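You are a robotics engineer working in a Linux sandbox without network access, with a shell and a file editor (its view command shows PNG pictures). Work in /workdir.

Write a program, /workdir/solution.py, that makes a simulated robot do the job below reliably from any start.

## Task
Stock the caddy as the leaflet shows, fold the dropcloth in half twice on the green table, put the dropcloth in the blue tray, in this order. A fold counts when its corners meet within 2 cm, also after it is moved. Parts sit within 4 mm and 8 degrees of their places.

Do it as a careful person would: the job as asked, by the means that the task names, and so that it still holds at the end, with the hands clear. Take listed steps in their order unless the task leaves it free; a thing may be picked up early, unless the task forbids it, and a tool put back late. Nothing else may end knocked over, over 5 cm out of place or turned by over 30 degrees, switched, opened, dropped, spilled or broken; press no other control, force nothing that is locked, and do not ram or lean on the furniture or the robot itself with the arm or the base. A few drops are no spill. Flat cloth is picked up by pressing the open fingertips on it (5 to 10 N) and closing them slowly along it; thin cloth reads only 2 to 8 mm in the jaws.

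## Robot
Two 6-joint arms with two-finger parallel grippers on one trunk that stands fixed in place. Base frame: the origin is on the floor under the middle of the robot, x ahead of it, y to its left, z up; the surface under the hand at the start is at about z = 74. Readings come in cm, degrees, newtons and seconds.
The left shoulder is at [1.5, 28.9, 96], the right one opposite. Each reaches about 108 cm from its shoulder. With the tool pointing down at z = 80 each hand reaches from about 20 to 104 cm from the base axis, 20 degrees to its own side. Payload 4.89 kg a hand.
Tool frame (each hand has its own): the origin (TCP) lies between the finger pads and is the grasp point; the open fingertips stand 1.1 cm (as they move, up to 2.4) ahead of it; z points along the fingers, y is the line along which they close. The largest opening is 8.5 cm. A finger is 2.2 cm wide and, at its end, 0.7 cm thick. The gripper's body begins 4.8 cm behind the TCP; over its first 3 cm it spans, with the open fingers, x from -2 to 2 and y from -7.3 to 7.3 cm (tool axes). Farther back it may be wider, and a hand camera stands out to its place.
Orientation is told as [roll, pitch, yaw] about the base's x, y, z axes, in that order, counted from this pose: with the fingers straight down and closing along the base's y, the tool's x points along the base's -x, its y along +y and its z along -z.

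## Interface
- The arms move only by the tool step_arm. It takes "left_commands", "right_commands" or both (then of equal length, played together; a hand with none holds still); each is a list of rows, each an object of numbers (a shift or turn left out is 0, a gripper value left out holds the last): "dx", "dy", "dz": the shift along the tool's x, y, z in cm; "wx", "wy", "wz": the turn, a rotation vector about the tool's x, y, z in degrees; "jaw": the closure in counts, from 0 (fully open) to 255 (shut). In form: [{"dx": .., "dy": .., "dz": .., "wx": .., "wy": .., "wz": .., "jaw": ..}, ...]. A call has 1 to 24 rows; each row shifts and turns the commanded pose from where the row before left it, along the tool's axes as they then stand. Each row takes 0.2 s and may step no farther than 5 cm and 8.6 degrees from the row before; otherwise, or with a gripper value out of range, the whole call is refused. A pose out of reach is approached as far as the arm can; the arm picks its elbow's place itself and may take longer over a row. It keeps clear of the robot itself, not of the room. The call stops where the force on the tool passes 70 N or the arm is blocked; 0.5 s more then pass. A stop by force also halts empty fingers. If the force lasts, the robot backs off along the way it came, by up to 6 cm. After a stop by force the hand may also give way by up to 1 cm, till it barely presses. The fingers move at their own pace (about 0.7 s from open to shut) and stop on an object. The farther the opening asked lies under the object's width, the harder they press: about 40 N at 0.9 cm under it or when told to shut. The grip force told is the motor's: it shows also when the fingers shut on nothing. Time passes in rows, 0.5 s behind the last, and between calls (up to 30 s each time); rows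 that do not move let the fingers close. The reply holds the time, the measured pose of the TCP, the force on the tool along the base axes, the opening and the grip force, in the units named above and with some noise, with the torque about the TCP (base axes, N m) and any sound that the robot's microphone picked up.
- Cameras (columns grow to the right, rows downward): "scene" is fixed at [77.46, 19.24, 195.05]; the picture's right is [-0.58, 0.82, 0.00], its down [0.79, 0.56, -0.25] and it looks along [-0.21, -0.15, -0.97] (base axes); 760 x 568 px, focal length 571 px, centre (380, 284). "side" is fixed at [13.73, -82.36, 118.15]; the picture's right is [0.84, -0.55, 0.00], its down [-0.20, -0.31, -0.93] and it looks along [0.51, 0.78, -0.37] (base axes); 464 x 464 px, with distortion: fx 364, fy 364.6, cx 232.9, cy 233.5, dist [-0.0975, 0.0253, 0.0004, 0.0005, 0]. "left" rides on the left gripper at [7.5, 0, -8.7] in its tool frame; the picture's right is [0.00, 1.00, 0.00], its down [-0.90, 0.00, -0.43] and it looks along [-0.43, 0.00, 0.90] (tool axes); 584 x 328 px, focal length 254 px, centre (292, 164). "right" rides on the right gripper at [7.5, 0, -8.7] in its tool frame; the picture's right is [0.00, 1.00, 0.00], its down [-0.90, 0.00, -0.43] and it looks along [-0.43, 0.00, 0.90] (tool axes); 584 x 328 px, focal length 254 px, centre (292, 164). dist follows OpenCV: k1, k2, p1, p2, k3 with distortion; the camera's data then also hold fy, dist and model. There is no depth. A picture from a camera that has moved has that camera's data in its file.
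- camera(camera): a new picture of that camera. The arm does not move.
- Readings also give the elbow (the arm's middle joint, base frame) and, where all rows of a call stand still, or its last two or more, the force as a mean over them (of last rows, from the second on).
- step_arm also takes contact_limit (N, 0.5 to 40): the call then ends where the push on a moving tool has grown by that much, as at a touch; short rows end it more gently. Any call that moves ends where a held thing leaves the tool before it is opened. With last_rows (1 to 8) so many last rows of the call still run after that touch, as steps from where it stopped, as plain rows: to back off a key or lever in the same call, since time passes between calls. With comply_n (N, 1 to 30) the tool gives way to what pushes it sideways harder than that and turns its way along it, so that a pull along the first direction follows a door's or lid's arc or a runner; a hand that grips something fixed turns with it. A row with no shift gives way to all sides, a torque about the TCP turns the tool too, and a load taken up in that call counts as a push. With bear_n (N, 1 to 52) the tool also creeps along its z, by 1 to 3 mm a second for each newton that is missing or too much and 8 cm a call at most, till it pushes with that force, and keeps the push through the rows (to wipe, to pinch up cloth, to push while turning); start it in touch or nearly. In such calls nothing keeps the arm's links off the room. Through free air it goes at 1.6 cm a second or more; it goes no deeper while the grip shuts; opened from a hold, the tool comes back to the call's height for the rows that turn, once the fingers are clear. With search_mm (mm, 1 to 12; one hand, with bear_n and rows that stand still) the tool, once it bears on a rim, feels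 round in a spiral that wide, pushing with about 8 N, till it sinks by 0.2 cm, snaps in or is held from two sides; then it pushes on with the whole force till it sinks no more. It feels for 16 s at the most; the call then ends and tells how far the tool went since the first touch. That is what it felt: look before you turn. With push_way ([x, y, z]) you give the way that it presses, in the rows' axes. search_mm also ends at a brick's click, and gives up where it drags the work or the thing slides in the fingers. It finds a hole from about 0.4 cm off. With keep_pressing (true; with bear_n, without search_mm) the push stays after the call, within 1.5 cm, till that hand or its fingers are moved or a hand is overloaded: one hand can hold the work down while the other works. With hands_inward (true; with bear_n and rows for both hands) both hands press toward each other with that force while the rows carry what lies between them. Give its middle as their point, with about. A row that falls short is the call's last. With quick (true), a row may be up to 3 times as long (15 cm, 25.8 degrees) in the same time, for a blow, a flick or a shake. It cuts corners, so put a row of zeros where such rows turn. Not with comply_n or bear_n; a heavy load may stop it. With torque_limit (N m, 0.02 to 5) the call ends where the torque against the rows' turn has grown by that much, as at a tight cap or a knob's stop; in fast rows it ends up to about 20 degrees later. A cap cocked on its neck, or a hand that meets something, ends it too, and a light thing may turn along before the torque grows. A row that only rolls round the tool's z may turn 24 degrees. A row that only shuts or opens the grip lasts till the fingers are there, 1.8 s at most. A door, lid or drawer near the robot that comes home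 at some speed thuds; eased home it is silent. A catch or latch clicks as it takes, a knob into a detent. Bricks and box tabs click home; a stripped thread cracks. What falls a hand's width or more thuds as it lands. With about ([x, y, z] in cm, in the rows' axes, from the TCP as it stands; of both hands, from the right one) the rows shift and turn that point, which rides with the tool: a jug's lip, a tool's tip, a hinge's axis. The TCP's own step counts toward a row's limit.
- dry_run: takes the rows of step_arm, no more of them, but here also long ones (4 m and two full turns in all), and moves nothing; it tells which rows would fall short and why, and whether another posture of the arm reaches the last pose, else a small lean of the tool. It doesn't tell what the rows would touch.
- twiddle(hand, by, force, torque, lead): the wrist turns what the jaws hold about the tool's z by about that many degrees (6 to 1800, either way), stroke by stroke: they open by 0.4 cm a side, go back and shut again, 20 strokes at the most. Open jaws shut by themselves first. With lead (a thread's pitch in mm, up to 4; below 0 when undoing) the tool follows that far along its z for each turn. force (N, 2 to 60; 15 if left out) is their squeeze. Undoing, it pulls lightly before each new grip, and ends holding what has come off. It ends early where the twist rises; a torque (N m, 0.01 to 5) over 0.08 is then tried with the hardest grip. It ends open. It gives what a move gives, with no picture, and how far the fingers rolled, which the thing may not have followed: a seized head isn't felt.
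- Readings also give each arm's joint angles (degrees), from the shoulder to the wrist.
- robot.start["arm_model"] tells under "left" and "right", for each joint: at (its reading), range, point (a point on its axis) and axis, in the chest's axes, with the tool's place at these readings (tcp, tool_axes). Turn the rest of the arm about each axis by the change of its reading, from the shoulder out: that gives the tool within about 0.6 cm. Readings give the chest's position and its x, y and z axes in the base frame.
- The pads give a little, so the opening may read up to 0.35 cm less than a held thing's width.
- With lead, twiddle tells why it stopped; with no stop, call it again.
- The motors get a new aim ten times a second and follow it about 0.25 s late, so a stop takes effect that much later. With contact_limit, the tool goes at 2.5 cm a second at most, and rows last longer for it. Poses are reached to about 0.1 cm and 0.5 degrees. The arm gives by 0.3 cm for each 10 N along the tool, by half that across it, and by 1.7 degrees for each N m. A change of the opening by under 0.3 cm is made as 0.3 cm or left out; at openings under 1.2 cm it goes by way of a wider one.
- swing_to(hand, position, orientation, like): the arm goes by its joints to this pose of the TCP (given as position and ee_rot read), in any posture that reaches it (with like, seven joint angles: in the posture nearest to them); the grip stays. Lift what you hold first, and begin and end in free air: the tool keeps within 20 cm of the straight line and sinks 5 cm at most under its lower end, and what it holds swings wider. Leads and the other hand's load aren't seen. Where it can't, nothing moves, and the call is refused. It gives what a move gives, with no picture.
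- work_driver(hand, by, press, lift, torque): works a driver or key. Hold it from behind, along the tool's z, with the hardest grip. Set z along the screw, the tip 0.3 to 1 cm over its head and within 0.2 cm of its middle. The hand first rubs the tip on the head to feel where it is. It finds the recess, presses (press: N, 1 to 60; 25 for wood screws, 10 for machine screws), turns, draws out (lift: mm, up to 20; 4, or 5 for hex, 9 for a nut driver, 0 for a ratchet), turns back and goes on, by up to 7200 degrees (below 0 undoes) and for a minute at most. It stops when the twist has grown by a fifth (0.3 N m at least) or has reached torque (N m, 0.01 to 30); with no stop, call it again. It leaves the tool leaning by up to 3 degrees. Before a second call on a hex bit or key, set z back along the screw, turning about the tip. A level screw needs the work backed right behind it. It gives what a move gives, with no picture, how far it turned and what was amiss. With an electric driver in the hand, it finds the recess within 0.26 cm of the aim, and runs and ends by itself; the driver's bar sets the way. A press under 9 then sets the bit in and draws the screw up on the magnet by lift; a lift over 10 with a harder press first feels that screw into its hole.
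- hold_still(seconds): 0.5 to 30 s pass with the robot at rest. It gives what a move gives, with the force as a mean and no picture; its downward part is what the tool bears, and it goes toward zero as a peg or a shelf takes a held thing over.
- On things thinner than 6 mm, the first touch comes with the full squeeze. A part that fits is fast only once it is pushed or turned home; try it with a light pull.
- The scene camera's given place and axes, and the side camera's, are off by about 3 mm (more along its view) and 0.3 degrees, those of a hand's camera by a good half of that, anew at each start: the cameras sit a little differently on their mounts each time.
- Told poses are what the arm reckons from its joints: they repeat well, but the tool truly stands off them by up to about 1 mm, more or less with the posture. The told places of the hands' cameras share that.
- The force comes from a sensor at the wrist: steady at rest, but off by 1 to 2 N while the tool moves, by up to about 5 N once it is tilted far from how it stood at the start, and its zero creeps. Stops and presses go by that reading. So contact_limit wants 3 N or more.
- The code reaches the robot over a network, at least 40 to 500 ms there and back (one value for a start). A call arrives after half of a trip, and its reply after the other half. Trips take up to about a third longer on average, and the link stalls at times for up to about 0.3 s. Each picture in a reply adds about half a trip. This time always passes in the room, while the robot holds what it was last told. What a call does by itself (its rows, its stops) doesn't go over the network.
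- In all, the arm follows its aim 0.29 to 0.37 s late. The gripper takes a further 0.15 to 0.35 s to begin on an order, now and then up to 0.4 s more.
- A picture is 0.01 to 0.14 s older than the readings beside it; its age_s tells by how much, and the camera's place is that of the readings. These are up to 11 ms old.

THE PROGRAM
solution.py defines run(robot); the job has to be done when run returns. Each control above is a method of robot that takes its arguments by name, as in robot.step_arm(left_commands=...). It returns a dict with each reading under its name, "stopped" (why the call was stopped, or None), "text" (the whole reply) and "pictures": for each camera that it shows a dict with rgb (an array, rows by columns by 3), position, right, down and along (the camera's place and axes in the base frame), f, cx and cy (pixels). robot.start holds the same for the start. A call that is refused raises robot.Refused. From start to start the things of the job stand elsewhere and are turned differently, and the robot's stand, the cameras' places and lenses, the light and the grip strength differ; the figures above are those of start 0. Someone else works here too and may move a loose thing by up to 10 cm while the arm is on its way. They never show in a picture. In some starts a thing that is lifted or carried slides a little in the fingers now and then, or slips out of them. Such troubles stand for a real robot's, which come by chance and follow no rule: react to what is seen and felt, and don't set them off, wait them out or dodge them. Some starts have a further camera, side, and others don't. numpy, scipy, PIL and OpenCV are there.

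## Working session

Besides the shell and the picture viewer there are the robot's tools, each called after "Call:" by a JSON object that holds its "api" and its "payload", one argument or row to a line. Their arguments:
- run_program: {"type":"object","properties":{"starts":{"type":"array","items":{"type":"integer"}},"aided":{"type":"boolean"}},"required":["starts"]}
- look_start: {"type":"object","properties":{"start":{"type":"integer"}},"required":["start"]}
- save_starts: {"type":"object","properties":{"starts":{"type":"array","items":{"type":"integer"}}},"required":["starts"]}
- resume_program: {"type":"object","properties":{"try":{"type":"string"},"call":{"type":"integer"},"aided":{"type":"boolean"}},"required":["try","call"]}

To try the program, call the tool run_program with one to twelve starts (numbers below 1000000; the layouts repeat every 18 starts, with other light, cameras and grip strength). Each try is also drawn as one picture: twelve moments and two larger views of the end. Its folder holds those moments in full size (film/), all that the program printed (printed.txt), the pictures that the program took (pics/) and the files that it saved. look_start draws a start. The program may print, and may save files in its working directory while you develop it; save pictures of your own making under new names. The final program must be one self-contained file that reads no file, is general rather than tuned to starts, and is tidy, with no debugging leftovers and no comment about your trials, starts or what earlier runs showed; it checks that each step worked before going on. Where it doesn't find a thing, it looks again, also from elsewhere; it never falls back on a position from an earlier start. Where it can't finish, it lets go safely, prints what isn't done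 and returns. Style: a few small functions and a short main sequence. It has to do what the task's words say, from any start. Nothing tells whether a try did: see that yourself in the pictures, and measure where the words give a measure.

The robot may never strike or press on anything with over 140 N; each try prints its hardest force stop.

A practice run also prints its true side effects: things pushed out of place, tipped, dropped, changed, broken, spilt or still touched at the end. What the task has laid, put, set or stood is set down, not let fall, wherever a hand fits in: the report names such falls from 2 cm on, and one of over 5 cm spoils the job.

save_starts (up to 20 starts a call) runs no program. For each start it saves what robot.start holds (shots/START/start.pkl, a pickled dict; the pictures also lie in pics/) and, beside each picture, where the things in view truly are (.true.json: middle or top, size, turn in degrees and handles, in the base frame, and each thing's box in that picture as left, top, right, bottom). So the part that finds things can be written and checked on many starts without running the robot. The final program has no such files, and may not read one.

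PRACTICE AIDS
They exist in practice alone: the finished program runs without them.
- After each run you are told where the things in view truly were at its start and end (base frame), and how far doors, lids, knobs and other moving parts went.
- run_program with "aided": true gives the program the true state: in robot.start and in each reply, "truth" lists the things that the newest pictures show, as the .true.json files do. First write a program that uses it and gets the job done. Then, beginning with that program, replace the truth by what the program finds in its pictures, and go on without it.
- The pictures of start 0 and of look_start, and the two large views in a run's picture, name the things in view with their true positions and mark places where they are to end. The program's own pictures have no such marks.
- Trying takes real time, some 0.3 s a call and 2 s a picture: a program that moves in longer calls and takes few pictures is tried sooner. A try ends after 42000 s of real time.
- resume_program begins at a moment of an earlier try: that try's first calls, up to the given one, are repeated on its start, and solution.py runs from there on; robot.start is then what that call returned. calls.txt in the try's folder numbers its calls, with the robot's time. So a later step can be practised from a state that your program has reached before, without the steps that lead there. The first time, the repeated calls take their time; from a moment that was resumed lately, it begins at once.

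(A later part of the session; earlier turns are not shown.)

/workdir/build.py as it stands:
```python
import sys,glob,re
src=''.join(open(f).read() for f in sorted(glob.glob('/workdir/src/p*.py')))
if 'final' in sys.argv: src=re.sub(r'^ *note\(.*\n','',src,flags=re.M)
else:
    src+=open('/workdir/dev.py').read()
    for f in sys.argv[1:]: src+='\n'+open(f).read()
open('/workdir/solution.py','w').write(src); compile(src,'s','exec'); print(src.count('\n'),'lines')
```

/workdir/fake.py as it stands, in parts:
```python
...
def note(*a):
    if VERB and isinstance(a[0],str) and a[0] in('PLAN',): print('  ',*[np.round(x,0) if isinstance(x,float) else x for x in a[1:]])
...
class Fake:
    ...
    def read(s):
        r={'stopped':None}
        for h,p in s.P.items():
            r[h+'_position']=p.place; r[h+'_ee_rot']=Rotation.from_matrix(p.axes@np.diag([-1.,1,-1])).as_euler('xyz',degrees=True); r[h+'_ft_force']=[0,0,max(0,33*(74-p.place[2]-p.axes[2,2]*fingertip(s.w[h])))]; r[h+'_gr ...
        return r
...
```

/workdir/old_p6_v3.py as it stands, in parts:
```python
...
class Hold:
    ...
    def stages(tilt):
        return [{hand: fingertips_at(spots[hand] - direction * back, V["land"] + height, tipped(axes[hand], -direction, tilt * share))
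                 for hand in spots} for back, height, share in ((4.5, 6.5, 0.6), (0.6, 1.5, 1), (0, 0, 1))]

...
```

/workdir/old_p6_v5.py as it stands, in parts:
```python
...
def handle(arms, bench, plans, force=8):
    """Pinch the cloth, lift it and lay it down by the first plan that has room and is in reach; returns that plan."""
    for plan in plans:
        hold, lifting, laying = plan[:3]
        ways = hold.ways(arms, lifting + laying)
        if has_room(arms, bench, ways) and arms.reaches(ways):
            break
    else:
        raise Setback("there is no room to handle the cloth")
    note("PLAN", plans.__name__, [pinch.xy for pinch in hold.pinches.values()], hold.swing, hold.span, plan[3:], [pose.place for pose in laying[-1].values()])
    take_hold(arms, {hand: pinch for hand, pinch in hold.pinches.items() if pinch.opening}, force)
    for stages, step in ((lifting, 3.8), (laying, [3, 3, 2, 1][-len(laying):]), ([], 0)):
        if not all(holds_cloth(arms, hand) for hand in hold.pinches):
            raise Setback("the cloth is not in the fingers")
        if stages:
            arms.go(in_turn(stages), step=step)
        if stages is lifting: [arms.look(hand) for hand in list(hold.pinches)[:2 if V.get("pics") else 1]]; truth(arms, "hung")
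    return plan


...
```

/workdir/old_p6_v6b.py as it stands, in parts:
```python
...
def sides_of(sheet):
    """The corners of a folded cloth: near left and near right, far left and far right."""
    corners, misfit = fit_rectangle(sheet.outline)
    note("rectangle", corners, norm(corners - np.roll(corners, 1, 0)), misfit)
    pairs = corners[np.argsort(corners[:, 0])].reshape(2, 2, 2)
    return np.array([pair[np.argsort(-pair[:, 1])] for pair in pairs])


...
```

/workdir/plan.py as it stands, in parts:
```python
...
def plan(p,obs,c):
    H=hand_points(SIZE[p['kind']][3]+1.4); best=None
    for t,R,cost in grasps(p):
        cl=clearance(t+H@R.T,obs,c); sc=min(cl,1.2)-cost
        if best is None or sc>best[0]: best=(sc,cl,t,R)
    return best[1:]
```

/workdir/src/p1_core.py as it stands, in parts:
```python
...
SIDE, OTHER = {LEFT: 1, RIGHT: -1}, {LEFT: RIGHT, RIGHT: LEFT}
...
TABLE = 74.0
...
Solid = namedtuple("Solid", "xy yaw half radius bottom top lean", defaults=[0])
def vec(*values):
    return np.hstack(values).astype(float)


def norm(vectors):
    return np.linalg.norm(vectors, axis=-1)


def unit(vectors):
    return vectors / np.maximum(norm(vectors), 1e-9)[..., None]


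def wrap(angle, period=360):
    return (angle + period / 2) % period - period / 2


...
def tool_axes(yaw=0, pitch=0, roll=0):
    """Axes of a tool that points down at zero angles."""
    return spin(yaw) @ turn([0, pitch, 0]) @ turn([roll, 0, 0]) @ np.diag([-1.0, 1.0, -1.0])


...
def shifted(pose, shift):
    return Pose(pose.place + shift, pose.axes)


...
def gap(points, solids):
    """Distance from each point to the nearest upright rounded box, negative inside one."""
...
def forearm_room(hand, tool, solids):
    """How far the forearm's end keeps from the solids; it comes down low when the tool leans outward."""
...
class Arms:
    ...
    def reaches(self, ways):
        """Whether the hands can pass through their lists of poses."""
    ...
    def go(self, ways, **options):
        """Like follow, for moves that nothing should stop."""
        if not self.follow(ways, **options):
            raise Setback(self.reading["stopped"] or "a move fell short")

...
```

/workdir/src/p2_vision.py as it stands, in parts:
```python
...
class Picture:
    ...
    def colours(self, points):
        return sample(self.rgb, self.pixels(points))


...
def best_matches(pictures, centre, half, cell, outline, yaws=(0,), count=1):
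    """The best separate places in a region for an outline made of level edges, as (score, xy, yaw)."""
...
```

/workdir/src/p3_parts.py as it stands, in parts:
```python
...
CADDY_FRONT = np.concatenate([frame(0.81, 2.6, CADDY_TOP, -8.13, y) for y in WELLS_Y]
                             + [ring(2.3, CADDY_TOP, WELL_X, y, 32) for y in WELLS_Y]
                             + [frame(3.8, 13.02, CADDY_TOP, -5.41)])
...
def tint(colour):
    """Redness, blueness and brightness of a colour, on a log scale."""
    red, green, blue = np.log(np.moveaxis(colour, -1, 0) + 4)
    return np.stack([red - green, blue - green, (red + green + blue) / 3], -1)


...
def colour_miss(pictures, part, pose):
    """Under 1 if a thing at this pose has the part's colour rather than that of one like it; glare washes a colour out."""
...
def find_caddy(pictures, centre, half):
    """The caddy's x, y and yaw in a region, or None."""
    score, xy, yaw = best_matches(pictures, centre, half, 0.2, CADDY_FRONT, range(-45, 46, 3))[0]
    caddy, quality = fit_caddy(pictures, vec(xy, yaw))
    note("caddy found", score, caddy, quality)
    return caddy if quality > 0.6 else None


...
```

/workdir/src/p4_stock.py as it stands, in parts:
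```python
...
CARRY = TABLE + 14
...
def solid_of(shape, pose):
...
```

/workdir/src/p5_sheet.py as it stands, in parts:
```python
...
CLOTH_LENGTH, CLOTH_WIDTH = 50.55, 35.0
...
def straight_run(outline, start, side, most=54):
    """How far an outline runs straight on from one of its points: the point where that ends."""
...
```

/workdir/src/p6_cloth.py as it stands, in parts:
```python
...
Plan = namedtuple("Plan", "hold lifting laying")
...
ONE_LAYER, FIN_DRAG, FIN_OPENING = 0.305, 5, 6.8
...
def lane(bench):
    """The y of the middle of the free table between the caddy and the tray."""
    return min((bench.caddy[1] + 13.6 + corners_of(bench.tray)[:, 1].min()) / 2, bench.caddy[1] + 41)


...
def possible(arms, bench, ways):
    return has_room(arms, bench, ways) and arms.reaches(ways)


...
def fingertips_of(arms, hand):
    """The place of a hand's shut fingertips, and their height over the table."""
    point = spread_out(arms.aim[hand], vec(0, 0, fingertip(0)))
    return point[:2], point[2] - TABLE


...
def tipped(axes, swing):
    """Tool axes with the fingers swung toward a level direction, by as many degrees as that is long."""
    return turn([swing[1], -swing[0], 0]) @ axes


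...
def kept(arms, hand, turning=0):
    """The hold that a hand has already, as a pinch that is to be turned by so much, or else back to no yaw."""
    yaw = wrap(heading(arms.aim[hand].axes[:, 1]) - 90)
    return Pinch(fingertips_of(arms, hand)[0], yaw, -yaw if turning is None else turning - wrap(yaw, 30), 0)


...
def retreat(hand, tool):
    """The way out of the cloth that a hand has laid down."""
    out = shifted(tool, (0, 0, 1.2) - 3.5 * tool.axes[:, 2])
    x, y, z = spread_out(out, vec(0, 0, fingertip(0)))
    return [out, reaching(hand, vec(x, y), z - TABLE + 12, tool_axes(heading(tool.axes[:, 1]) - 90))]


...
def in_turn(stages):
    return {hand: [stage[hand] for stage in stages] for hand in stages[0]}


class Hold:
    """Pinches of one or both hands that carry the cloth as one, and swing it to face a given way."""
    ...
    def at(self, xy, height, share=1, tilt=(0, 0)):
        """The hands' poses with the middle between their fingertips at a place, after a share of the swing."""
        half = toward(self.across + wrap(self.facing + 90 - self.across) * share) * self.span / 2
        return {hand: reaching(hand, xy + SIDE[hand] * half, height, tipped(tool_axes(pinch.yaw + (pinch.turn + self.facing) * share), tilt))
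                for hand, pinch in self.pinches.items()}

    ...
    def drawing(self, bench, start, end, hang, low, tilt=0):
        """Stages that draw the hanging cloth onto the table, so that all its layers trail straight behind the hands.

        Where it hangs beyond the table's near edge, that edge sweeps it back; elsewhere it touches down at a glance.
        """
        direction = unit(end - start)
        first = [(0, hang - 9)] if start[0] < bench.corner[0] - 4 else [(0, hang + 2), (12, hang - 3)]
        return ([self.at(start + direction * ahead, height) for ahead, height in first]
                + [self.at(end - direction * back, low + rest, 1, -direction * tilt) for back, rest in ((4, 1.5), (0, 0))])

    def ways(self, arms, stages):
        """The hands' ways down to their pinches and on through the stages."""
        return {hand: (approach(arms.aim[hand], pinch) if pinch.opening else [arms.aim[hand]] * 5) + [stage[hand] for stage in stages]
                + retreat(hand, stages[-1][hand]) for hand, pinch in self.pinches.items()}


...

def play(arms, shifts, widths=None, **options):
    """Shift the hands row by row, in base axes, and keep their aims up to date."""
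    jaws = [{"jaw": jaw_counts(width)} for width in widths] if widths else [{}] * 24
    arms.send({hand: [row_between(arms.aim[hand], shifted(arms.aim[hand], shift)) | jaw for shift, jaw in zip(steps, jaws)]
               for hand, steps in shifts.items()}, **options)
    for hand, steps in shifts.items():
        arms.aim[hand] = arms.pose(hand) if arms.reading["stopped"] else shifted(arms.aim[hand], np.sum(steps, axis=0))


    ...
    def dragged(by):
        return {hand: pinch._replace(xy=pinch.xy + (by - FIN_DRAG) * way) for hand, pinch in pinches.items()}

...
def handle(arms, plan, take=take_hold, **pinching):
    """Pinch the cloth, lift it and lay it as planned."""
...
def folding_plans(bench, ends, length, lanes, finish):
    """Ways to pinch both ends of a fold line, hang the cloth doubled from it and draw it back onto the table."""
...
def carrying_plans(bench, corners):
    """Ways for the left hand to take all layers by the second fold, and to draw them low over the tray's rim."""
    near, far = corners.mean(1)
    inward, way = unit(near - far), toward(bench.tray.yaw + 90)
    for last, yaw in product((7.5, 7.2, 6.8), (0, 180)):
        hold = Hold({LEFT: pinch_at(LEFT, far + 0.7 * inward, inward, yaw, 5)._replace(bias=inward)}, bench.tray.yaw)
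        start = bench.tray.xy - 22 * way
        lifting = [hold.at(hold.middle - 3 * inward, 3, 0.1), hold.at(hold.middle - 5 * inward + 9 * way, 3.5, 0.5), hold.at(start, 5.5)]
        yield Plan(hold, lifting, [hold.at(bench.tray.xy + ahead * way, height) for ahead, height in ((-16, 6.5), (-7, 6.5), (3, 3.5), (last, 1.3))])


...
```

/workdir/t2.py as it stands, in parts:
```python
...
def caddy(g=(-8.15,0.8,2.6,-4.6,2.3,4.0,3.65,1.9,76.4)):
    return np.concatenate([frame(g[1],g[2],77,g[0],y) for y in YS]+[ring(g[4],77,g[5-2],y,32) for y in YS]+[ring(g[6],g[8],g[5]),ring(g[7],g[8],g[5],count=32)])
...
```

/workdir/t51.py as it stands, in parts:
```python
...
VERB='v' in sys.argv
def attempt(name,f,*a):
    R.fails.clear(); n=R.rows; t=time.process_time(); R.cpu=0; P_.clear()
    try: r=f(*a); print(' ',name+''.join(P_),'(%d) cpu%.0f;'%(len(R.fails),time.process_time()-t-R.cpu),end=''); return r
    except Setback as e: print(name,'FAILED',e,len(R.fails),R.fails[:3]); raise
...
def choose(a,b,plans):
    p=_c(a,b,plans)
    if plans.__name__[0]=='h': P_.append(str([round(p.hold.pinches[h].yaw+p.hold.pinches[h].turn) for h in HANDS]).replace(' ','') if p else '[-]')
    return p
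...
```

```bash
cd /workdir && awk 'length>120 && $0 !~ /^ *note\(/ {print FILENAME":"FNR":"$0}' src/p*.py | sed 's/^src.//; s/_[a-z]*.py//'
```

```text
p3:107:    """Under 1 if a thing at this pose has the part's colour rather than that of one like it; glare washes a colour out."""
p3:126:        if score > 0.2 and len(found) < 12 + 4 * len(flips) and min(colour_miss(pictures, part, poses[0]) for poses in guesses) < 1:
p4:128:    for x, y, z, pitch in ((14, -6, 22, -28), (14, 16, 22, -28), (14, 2, 30, 5), (12, 22, 30, 5), (-4, 20, 30, 5), (14, 38, 36, 5)):
p4:160:    """Tool poses that would hold a lying part at a slant from its top end, so that it can be stood up; each has a cost."""
p4:180:        cost = abs(yaw) / 400 + abs(offset) / 15 + abs(pitch - lean) / 50 + 0.5 * bool(pitch - lean or roll) + 0.7 * (1 - share)
p4:191:    room = min(gap(hand, solids).min(), gap(body, [solid_of(shape, part.pose)]).min(), forearm_room(RIGHT, tool, solids),
p4:215:        if arms.reaches({RIGHT: [grasp.over, grasp.hover, grasp.tool, shifted(grasp.tool, grasp.exit + (0, 0, CARRY - TABLE))]}):
p5:24:    warmth, exposure = tint(colours)[..., :2] @ (1, -0.5), colours[..., 0] / max(np.percentile(image[..., 0], 99.5), 222)
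p5:37:        return max(cv2.findContours(image, cv2.RETR_EXTERNAL, cv2.CHAIN_APPROX_NONE)[0], key=cv2.contourArea, default=None)
p5:57:    return crossing, max(np.ptp(levels, axis=1).max() / 2, norm(outline - crossing).min() - 0.2, 3 * abs(normals[0] @ normals[1]))
p5:93:        if abs(norm(left - right) - CLOTH_WIDTH) < 1.6 and inward[0] > 0.8 and norm(straight_run(sheet.outline, left, 1) - right) < 3.5:
p5:94:            runs = [(straight_run(sheet.outline, corner, side) - corner) @ inward for corner, side in ((left, -1), (right, 1))]
p5:133:    return Solid(vec(*middle), wrap(yaw + 90 * (size[1] > size[0]), 180), np.sort(size)[::-1] / 2 - 2, 2, TABLE, TABLE + 4)
p6:32:    tools = {hand: [between(*pair, share) for pair in zip([arms.aim[hand]] + way, way) for share in (0.25, 0.5, 0.75, 1)]
p6:155:    return [shifted(low, offset) for offset in ((0.2 * x, 0.6 * y, np.clip(0.6 * z, 14, 19)), (0, 0, 13), (0, 0, 3), (0, 0, 1.5), (0, 0, 0))]
p6:185:        return {hand: reaching(hand, xy + SIDE[hand] * half, height, tipped(tool_axes(pinch.yaw + (pinch.turn + self.facing) * share), tilt))
p6:201:                + [self.at(end - direction * back, low + rest, 1, -direction * tilt) for back, rest in ((4, 1.5), (0, 0))])
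p6:205:        return {hand: (approach(arms.aim[hand], pinch) if pinch.opening else [arms.aim[hand]] * 5) + [stage[hand] for stage in stages]
p6:216:    arms.send({hand: [row_between(arms.aim[hand], shifted(arms.aim[hand], shift)) | jaw for shift, jaw in zip(steps, jaws)]
p6:242:    arms.follow({hand: approach(arms.aim[hand], pinch)[-1:] for hand, pinch in pinches.items()}, step=0.35, contact_limit=force + 4)
p6:281:        arms.go(in_turn([{hand: fingertips_at(pinch.xy, height, tool_axes(pinch.yaw)) for hand, pinch in dragged(by).items()}
p6:311:    return next((plan for plan in plans if possible(arms, bench, plan.hold.ways(arms, plan.lifting + plan.laying))), None)
p6:337:        arms.go(in_turn([hold.at(hold.middle, lift, 0), hold.at(middle - (8, 0), 55), hold.at(middle + (14, 0), 4)]), step=3)
p6:368:    tips = sorted((tip for tip in sheet.tips if norm(tip.xy - held) > 21), key=lambda tip: 1.5 * min(tip.flaw, 2) - norm(tip.xy - held))
p6:375:    Each has the yaw that lets the cloth hang from that edge, and the turn that lets it hang from the corner's other edge.
p6:405:            hold = Hold({holder: kept(arms, holder, turning - less * SIDE[holder]), hand: pinch}, 0, fingertips_of(arms, holder)[1])
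p6:406:            yield Plan(hold, hold.lifting(vec(max(x, bench.corner[0] + 4), bench.caddy[1] + 45), 50 if hold.span < 36 else 42), [])
p6:428:    """Ways to draw the cloth that hangs between the hands onto the table; its edge on this hand's side is to lie clear."""
p6:437:        ends = ((vec(far, cy + side), facing) for far, facing, side in product(np.arange(max(cx + 39, 81), cx + 29, -3), (0, 7, 14), range(36, 54, 2))
p6:465:    """Pass the cloth from corner to corner between the hands till it lies flat, or till its layers prove not to part."""
p6:496:    """The near left and right, then the far left and right corner of the cloth, if it has the shape of so many folds."""
p6:498:    near, far = corners = np.array([pair[np.argsort(-pair[:, 1])] for pair in corners[np.argsort(corners[:, 0])].reshape(2, 2, 2)])
p6:509:    handle(arms, choose(arms, bench, folding_plans(bench, ends, CLOTH_LENGTH, lane(bench) + vec(0, 2, -2), finish)), bunch=0.55)
p6:519:    handle(arms, choose(arms, bench, folding_plans(bench, ends + FIN_DRAG * unit(ends[0] - ends[1]), CLOTH_WIDTH, lanes, finish)), take_fin)
p6:530:        lifting = [hold.at(hold.middle - 3 * inward, 3, 0.1), hold.at(hold.middle - 5 * inward + 9 * way, 3.5, 0.5), hold.at(start, 5.5)]
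p6:531:        yield Plan(hold, lifting, [hold.at(bench.tray.xy + ahead * way, height) for ahead, height in ((-16, 6.5), (-7, 6.5), (3, 3.5), (last, 1.3))])
p6:542:    if not (sheet and 340 < sheet.area < 520 and gap(sheet.outline @ np.eye(2, 3) + (0, 0, TABLE + 2), [bench.tray]).max() < 0.5):
```

```bash
cd /workdir && cp -r src src_before_wrap && cat > /tmp/wrap.py <<'E'
import glob
F={f:open(f).read() for f in glob.glob('/workdir/src/p*.py')}
def r(a,b):
    hit=[f for f in F if a in F[f]]; assert len(hit)==1 and F[hit[0]].count(a)==1,a
    F[hit[0]]=F[hit[0]].replace(a,b)
r('''"""Under 1 if a thing at this pose has the part's colour rather than that of one like it; glare washes a colour out."""''','''"""Under 1 if a thing at this pose has the part's colour and not a rival's; glare washes a colour out."""''')
r('''        if score > 0.2 and len(found) < 12 + 4 * len(flips) and min(colour_miss(pictures, part, poses[0]) for poses in guesses) < 1:''','''        if (score > 0.2 and len(found) < 12 + 4 * len(flips)
                and min(colour_miss(pictures, part, poses[0]) for poses in guesses) < 1):''')
r('''((14, -6, 22, -28), (14, 16, 22, -28), (14, 2, 30, 5), (12, 22, 30, 5), (-4, 20, 30, 5), (14, 38, 36, 5)):''','''((14, -6, 22, -28), (14, 16, 22, -28), (14, 2, 30, 5),
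                           (12, 22, 30, 5), (-4, 20, 30, 5), (14, 38, 36, 5)):''')
r('''Tool poses that would hold a lying part at a slant from its top end, so that it can be stood up; each has a cost.''','''Tool poses, each with a cost, that would hold a lying part at a slant, so that it can be stood up.''')
r('''        cost = abs(yaw) / 400 + abs(offset) / 15 + abs(pitch - lean) / 50 + 0.5 * bool(pitch - lean or roll) + 0.7 * (1 - share)''','''        cost = (abs(yaw) / 400 + abs(offset) / 15 + abs(pitch - lean) / 50
                + 0.5 * bool(pitch - lean or roll) + 0.7 * (1 - share))''')
r('''gap(body, [solid_of(shape, part.pose)]).min(), forearm_room(RIGHT, tool, solids),
''','''gap(body, [solid_of(shape, part.pose)]).min(),
               forearm_room(RIGHT, tool, solids),
''')
r('''        if arms.reaches({RIGHT: [grasp.over, grasp.hover, grasp.tool, shifted(grasp.tool, grasp.exit + (0, 0, CARRY - TABLE))]}):''','''        lifted = shifted(grasp.tool, grasp.exit + (0, 0, CARRY - TABLE))
        if arms.reaches({RIGHT: [grasp.over, grasp.hover, grasp.tool, lifted]}):''')
r('''    warmth, exposure = tint(colours)[..., :2] @ (1, -0.5), colours[..., 0] / max(np.percentile(image[..., 0], 99.5), 222)''','''    warmth = tint(colours)[..., :2] @ (1, -0.5)
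    exposure = colours[..., 0] / max(np.percentile(image[..., 0], 99.5), 222)''')
r('''        return max(cv2.findContours(image, cv2.RETR_EXTERNAL, cv2.CHAIN_APPROX_NONE)[0], key=cv2.contourArea, default=None)''','''        contours, _ = cv2.findContours(image, cv2.RETR_EXTERNAL, cv2.CHAIN_APPROX_NONE)
        return max(contours, key=cv2.contourArea, default=None)''')
r('''    return crossing, max(np.ptp(levels, axis=1).max() / 2, norm(outline - crossing).min() - 0.2, 3 * abs(normals[0] @ normals[1]))''','''    crooked, blunt = np.ptp(levels, axis=1).max() / 2, norm(outline - crossing).min() - 0.2
    return crossing, max(crooked, blunt, 3 * abs(normals[0] @ normals[1]))''')
r('''        if abs(norm(left - right) - CLOTH_WIDTH) < 1.6 and inward[0] > 0.8 and norm(straight_run(sheet.outline, left, 1) - right) < 3.5:''','''        if (abs(norm(left - right) - CLOTH_WIDTH) < 1.6 and inward[0] > 0.8
                and norm(straight_run(sheet.outline, left, 1) - right) < 3.5):''')
r('''corner) @ inward for corner, side in ((left, -1), (right, 1))]''','''corner) @ inward
                    for corner, side in ((left, -1), (right, 1))]''')
r('''    return Solid(vec(*middle), wrap(yaw + 90 * (size[1] > size[0]), 180), np.sort(size)[::-1] / 2 - 2, 2, TABLE, TABLE + 4)''','''    yaw = wrap(yaw + 90 * (size[1] > size[0]), 180)
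    return Solid(vec(*middle), yaw, np.sort(size)[::-1] / 2 - 2, 2, TABLE, TABLE + 4)''')
r('''zip([arms.aim[hand]] + way, way) for share in (0.25, 0.5, 0.75, 1)]
             for hand, way in ways.items()}''','''zip([arms.aim[hand]] + way, way)
                    for share in (0.25, 0.5, 0.75, 1)] for hand, way in ways.items()}''')
r('''    return [shifted(low, offset) for offset in ((0.2 * x, 0.6 * y, np.clip(0.6 * z, 14, 19)), (0, 0, 13), (0, 0, 3), (0, 0, 1.5), (0, 0, 0))]''','''    aside = shifted(low, (0.2 * x, 0.6 * y, np.clip(0.6 * z, 14, 19)))
    return [aside] + [shifted(low, (0, 0, height)) for height in (13, 3, 1.5, 0)]''')
r('''height, tipped(tool_axes(pinch.yaw + (pinch.turn + self.facing) * share), tilt))''','''height,
                               tipped(tool_axes(pinch.yaw + (pinch.turn + self.facing) * share), tilt))''')
r('''        return ([self.at(start + direction * ahead, height) for ahead, height in first]
                + [self.at(end - direction * back, low + rest, 1, -direction * tilt) for back, rest in ((4, 1.5), (0, 0))])''','''        last = [(4, low + 1.5), (0, low)]
        return ([self.at(start + direction * ahead, height) for ahead, height in first]
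                + [self.at(end - direction * back, height, 1, -direction * tilt) for back, height in last])''')
r('''* 5) + [stage[hand] for stage in stages]
                + retreat(hand, stages[-1][hand]) for hand, pinch in self.pinches.items()}''','''* 5)
                + [stage[hand] for stage in stages] + retreat(hand, stages[-1][hand])
                for hand, pinch in self.pinches.items()}''')
r('''| jaw for shift, jaw in zip(steps, jaws)]
               for hand, steps in shifts.items()}, **options)''','''| jaw
                      for shift, jaw in zip(steps, jaws)] for hand, steps in shifts.items()})''')
r("def play(arms, shifts, widths=None, **options):","def play(arms, shifts, widths=None):")
r('''pinches.items()}, step=0.35, contact_limit=force + 4)''','''pinches.items()},
                step=0.35, contact_limit=force + 4)''')
r('''tool_axes(pinch.yaw)) for hand, pinch in dragged(by).items()}
                         for by in (start, end)]), step=2)''','''tool_axes(pinch.yaw))
                          for hand, pinch in dragged(by).items()} for by in (start, end)]), step=2)''')
r('''    return next((plan for plan in plans if possible(arms, bench, plan.hold.ways(arms, plan.lifting + plan.laying))), None)''','''    for plan in plans:
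        if possible(arms, bench, plan.hold.ways(arms, plan.lifting + plan.laying)):
            return plan
    return None''')
r('''        arms.go(in_turn([hold.at(hold.middle, lift, 0), hold.at(middle - (8, 0), 55), hold.at(middle + (14, 0), 4)]), step=3)''','''        stages = [hold.at(hold.middle, lift, 0), hold.at(middle - (8, 0), 55), hold.at(middle + (14, 0), 4)]
        arms.go(in_turn(stages), step=3)''')
r('''> 21), key=lambda tip: 1.5''','''> 21),
                  key=lambda tip: 1.5''')
r('''Each has the yaw that lets the cloth hang from that edge, and the turn that lets it hang from the corner's other edge.''','''Each has the yaw that lets the cloth hang from that edge, and the turn that lets it hang from the other one.''')
r('''            hold = Hold({holder: kept(arms, holder, turning - less * SIDE[holder]), hand: pinch}, 0, fingertips_of(arms, holder)[1])
            yield Plan(hold, hold.lifting(vec(max(x, bench.corner[0] + 4), bench.caddy[1] + 45), 50 if hold.span < 36 else 42), [])''','''            held = kept(arms, holder, turning - less * SIDE[holder])
            hold = Hold({holder: held, hand: pinch}, 0, fingertips_of(arms, holder)[1])
            place = vec(max(x, bench.corner[0] + 4), bench.caddy[1] + 45)
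            yield Plan(hold, hold.lifting(place, 50 if hold.span < 36 else 42), [])''')
r('''Ways to draw the cloth that hangs between the hands onto the table; its edge on this hand's side is to lie clear.''','''Ways to draw the cloth that hangs between the hands onto the table, with its edge on this hand's side clear.''')
r('''        ends = ((vec(far, cy + side), facing) for far, facing, side in product(np.arange(max(cx + 39, 81), cx + 29, -3), (0, 7, 14), range(36, 54, 2))''','''        fars = np.arange(max(cx + 39, 81), cx + 29, -3)
        ends = ((vec(far, cy + side), facing) for far, facing, side in product(fars, (0, 7, 14), range(36, 54, 2))''')
r('''Pass the cloth from corner to corner between the hands till it lies flat, or till its layers prove not to part.''','''Pass the cloth from corner to corner between the hands till it lies flat, or its layers prove not to part.''')
r('''The near left and right, then the far left and right corner of the cloth, if it has the shape of so many folds.''','''The cloth's near left and right, then far left and right corner, if it has the shape of so many folds.''')
r('''    near, far = corners = np.array([pair[np.argsort(-pair[:, 1])] for pair in corners[np.argsort(corners[:, 0])].reshape(2, 2, 2)])''','''    pairs = corners[np.argsort(corners[:, 0])].reshape(2, 2, 2)
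    near, far = corners = np.array([pair[np.argsort(-pair[:, 1])] for pair in pairs])''')
r('''    handle(arms, choose(arms, bench, folding_plans(bench, ends, CLOTH_LENGTH, lane(bench) + vec(0, 2, -2), finish)), bunch=0.55)''','''    plans = folding_plans(bench, ends, CLOTH_LENGTH, lane(bench) + vec(0, 2, -2), finish)
    handle(arms, choose(arms, bench, plans), bunch=0.55)''')
r('''    handle(arms, choose(arms, bench, folding_plans(bench, ends + FIN_DRAG * unit(ends[0] - ends[1]), CLOTH_WIDTH, lanes, finish)), take_fin)''','''    plans = folding_plans(bench, ends + FIN_DRAG * unit(ends[0] - ends[1]), CLOTH_WIDTH, lanes, finish)
    handle(arms, choose(arms, bench, plans), take_fin)''')
r('''        start = bench.tray.xy - 22 * way
        lifting = [hold.at(hold.middle - 3 * inward, 3, 0.1), hold.at(hold.middle - 5 * inward + 9 * way, 3.5, 0.5), hold.at(start, 5.5)]
        yield Plan(hold, lifting, [hold.at(bench.tray.xy + ahead * way, height) for ahead, height in ((-16, 6.5), (-7, 6.5), (3, 3.5), (last, 1.3))])''','''        lifting = [hold.at(hold.middle - 3 * inward, 3, 0.1), hold.at(hold.middle - 5 * inward + 9 * way, 3.5, 0.5),
                   hold.at(bench.tray.xy - 22 * way, 5.5)]
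        laying = [hold.at(bench.tray.xy + ahead * way, height)
                  for ahead, height in ((-16, 6.5), (-7, 6.5), (3, 3.5), (last, 1.3))]
        yield Plan(hold, lifting, laying)''')
r('''    if not (sheet and 340 < sheet.area < 520 and gap(sheet.outline @ np.eye(2, 3) + (0, 0, TABLE + 2), [bench.tray]).max() < 0.5):''','''    if not (sheet and 340 < sheet.area < 520
            and gap(sheet.outline @ np.eye(2, 3) + (0, 0, TABLE + 2), [bench.tray]).max() < 0.5):''')
r('''    score, xy, yaw = best_matches(pictures, centre, half, 0.2, CADDY_FRONT''','''    _, xy, yaw = best_matches(pictures, centre, half, 0.2, CADDY_FRONT''')
r('note("caddy found", score, caddy','note("caddy found", caddy')
for f in F: open(f,'w').write(F[f])
E
python3 /tmp/wrap.py && python3 build.py final && python3 lint.py && sed -i 's/^def attempt/_ft=find_tray\ndef attempt/' t51.py && (python3 t51.py fold 1 13 > /tmp/a.txt 2>&1 & python3 t51.py mirror long fold 2 10 > /tmp/b.txt 2>&1; wait); cat /tmp/a.txt /tmp/b.txt | sed 's/ cpu[0-9]*//g; s/\[\[.*\]\]//' | cut -c1-200; python3 t76.py 036 156; cat fake.py | head -40 | cut -c1-200
```

```text
1763 lines
undefined set()
unused {'__init__', '_'}
long 0 []
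blank3 0

LAYOUT 1 [ 54. -23.] lane 41  trail (0);  diagl[0,0] (0);  shortr[-90,0] (0); hem   F1 (0);  F2 (0);  carry (0);
LAYOUT 13 [ 39. -48.] lane 41  trail (0);  diagl[0,0] (0);  shortr[-90,0] (0); hem   F1 (0);  F2 (8);  carry (0);
LAYOUT 2 [ 34. -23.] lane 39  trail (0);  diagl[0,0] (0);  trailr[-] (0);  diagr[0,0] (0);  longl[0,150] (0);  shortr[-90,-30] (0); hem   F1 (0);  F2 (0);  carry (0);
LAYOUT 10 [ 54. -38.] lane 37  trail (0);  diagl[0,0] (0);  trailr[-] (0);  diagr[0,0] (0);  longl[0,150] (0);  shortr[-90,-30] (0); hem   F1 (0);  F2 (0);  carry (0);
156 
exec(open('dv.py').read())
import sys
AM=pickle.load(open('shots/0/start.pkl','rb'))['arm_model']; LAY=pickle.load(open('layouts.pkl','rb'))
J=[0,1,3,4,5,6]
def rot(a,t):
    K=np.array([[0,-a[2],a[1]],[a[2],0,-a[0]],[-a[1],a[0],0]]); return np.eye(3)+np.sin(t)*K+(1-np.cos(t))*K@K
def fk(h,q):
    m=AM[h]; R=np.eye(3); p=np.zeros(3); ax=[]; pt=[]
    for k,j in enumerate(J):
        a=unit(np.array(m['axis'][j])); c=np.array(m['point'][j])+(0,0,96); ax.append(R@a); pt.append(R@c+p)
        r=rot(a,np.radians(q[k]-m['at'][j])); p=p+R@(c-r@c); R=R@r
    return R@(np.array(m['tcp'])+(0,0,96))+p,R@np.array(m['tool_axes']).T,np.array(ax),np.array(pt)
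def ik(h,q,pose):
    rg=np.array(AM[h]['range'])[J]
    for _ in range(12):
        p,R,ax,pt=fk(h,q); e=np.r_[pose.place-p,30*Rotation.from_matrix(pose.axes@R.T).as_rotvec()]
        if norm(e)<0.05: break
        Jc=np.r_[np.cross(ax,p-pt).T,30*ax.T]
        q=np.clip(q+np.degrees(np.linalg.solve(Jc.T@Jc+0.05*np.eye(6),Jc.T@e)).clip(-15,15),rg[:,0],rg[:,1])
    return q,norm(e)<0.3
def track(h,q,a,b):
    n=1+int(max(norm(b.place-a.place)/8,norm(turn_between(a.axes,b.axes))/15))
    for k in range(n):
        q,ok=ik(h,q,between(a,b,(k+1)/n))
        if not ok: return q,False
    return q,True
VERB=False
def truth(*a): return np.zeros((4,3))
def note(*a):
    if VERB and isinstance(a[0],str) and a[0] in('PLAN',): print('  ',*[np.round(x,0) if isinstance(x,float) else x for x in a[1:]])
def step_pose(P,row): return compose(P,Pose(vec(*[row.get(n,0) for n in('dx','dy','dz')]),turn(vec(*[row.get(n,0) for n in('wx','wy','wz')]))))
class Fake:
    class Refused(Exception): pass
    def __init__(s):
        s.q={h:np.array(AM[h]['at'])[J] for h in HANDS}; s.P={h:Pose(*fk(h,s.q[h])[:2]) for h in HANDS}; s.w={LEFT:8.5,RIGHT:8.5}; s.start=s.read(); s.fails=[]; s.rows=0
    def read(s):
        r={'stopped':None}
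        for h,p in s.P.items():
            r[h+'_position']=p.place; r[h+'_ee_rot']=Rotation.from_matrix(p.axes@np.diag([-1.,1,-1])).as_euler('xyz',degrees=True); r[h+'_ft_force']=[0,0,max(0,33*(74-p.place[2]-p.axes[2,2]*fingertip(
        return r
```

```bash
cd /workdir && ls && cat build.py && cat xc.py && cat x9.py && wc -l src/*.py solution.py
```

```text
base.py
build.py
dev.py
ds.py
dv.py
err.pkl
fake.py
lay.py
lay2.py
layouts.pkl
lint.py
mont.py
old_p6_v2.py
old_p6_v3.py
old_p6_v4.py
old_p6_v5.py
old_p6_v6.py
old_p6_v6b.py
old_p6_v7.py
old_p6_v8.py
old_src_v8
old_x2_v6.py
pics
plan.py
runs
shots
solution.py
src
src_before_wrap
start0
t1.py
t10.py
t11.py
t12.py
t13.py
t14.py
t15.py
t16.py
t17.py
t18.py
t19.py
t2.py
t20.py
t21.py
t22.py
t23.py
t24.py
t25.py
t26.py
t27.py
t28.py
t29.py
t29b.py
t3.py
t30.py
t31.py
t32.py
t33.py
t34.py
t35.py
t36.py
t37.py
t38.py
t39.py
t4.py
t40.py
t41.py
t42.py
t43.py
t44.py
t45.py
t46.py
t47.py
t48.py
t49.py
t5.py
t50.py
t51.py
t52.py
t53.py
t54.py
t55.py
t56.py
t57.py
t58.py
t59.py
t6.py
t60.py
t61.py
t62.py
t63.py
t64.py
t65.py
t66.py
t67.py
t7.py
t70.py
t71.py
t72.py
t73.py
t74.py
t75.py
t76.py
t77.py
t78.py
t79.py
t8.py
t9.py
v
vis.py
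x1.py
x2.py
x3.py
x4.py
x5.py
x6.py
x7.py
x8.py
x9.py
xc.py
import sys,glob,re
src=''.join(open(f).read() for f in sorted(glob.glob('/workdir/src/p*.py')))
if 'final' in sys.argv: src=re.sub(r'^ *note\(.*\n','',src,flags=re.M)
else:
    src+=open('/workdir/dev.py').read()
    for f in sys.argv[1:]: src+='\n'+open(f).read()
open('/workdir/solution.py','w').write(src); compile(src,'s','exec'); print(src.count('\n'),'lines')
import traceback
V=dict(pics=('taut','shaken'))
def begin(robot):
    if 'left_position' not in robot.start: robot.start=robot.hold_still(seconds=0.5)
    return Arms(robot)
def truth(arms,tag=''):
    for t in getattr(arms,'truth',None) or []:
        if t['name']=='dropcloth':
            c=np.array(t['own_corners']); note('CLOTH',tag,c.tolist(),t['lies_open'],t['top_z'],'sides',norm(c-np.roll(c,-1,0)),'diag',norm(c[:2]-c[2:])); return c
def peek(arms,hands,tag,n=2):
    if tag in V['pics']:
        for h in list(hands)[:n]: arms.look(h)
        truth(arms,tag)
    return ''
def score(arms,done):
    V['pics']=('taut','shaken')
    c=truth(arms,'state')
    if c is None or not done: return ''
    D=norm(c[:,None]-c); A=D.max(); np.fill_diagonal(D,99); e=D.min(1).max() if done==1 else A
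    _bi.print('F%d %.1f'%(done,e),end='; '); return 'ERR%d %.2f'%(done,e)
def with_pics(f):
    def g(*a): V['pics']=('pinched','hung','fin'); return f(*a)
    return g
fold_lengthwise,fold_across,put_in_tray=map(with_pics,(fold_lengthwise,fold_across,put_in_tray))
def print(*a): note('PRINT',*a); _bi.print(str(a[0])[:44],end='; ')
def print(*a): note('PRINT',*a); _bi.print(str(a[0])[:44],end='; ')
BUDGET=185*60
class Late(Exception): pass
_choose=choose
def choose(arms,bench,plans):
    V['kind']=k=plans.__name__
    if _tm.time()-_T0>BUDGET+(20*60 if k in('folding_plans','carrying_plans','spreading_plans') else 0): raise Late()
    p=_choose(arms,bench,plans)
    if p: _bi.print(k[0],end='')
    return p
_stow=stow_cloth
def stow_cloth(arms,bench):
    note('STOCKED',[p.seated for p in bench.parts]); _stow(arms,bench); score(arms,3); _bi.print('DONE',end='; '); note('DONE',[(t['name'],t.get('centre'),t.get('yaw')) for t in arms.truth if 'tray' in t['name']],bench.tray)
    if _tm.time()-_T0<BUDGET-75*60:
        _stow(arms,bench); score(arms,3); _bi.print('DONE2')
_run=run
def run(robot):
    try: _run(robot)
    except Late: _bi.print('late')
    except Exception as e: note('EXC',traceback.format_exc()); _bi.print('EXC',repr(e)[:90])
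   287 src/p1_core.py
   151 src/p2_vision.py
   191 src/p3_parts.py
   391 src/p4_stock.py
   157 src/p5_sheet.py
   589 src/p6_cloth.py
    26 src/p9_main.py
  1763 solution.py
  3555 total
```

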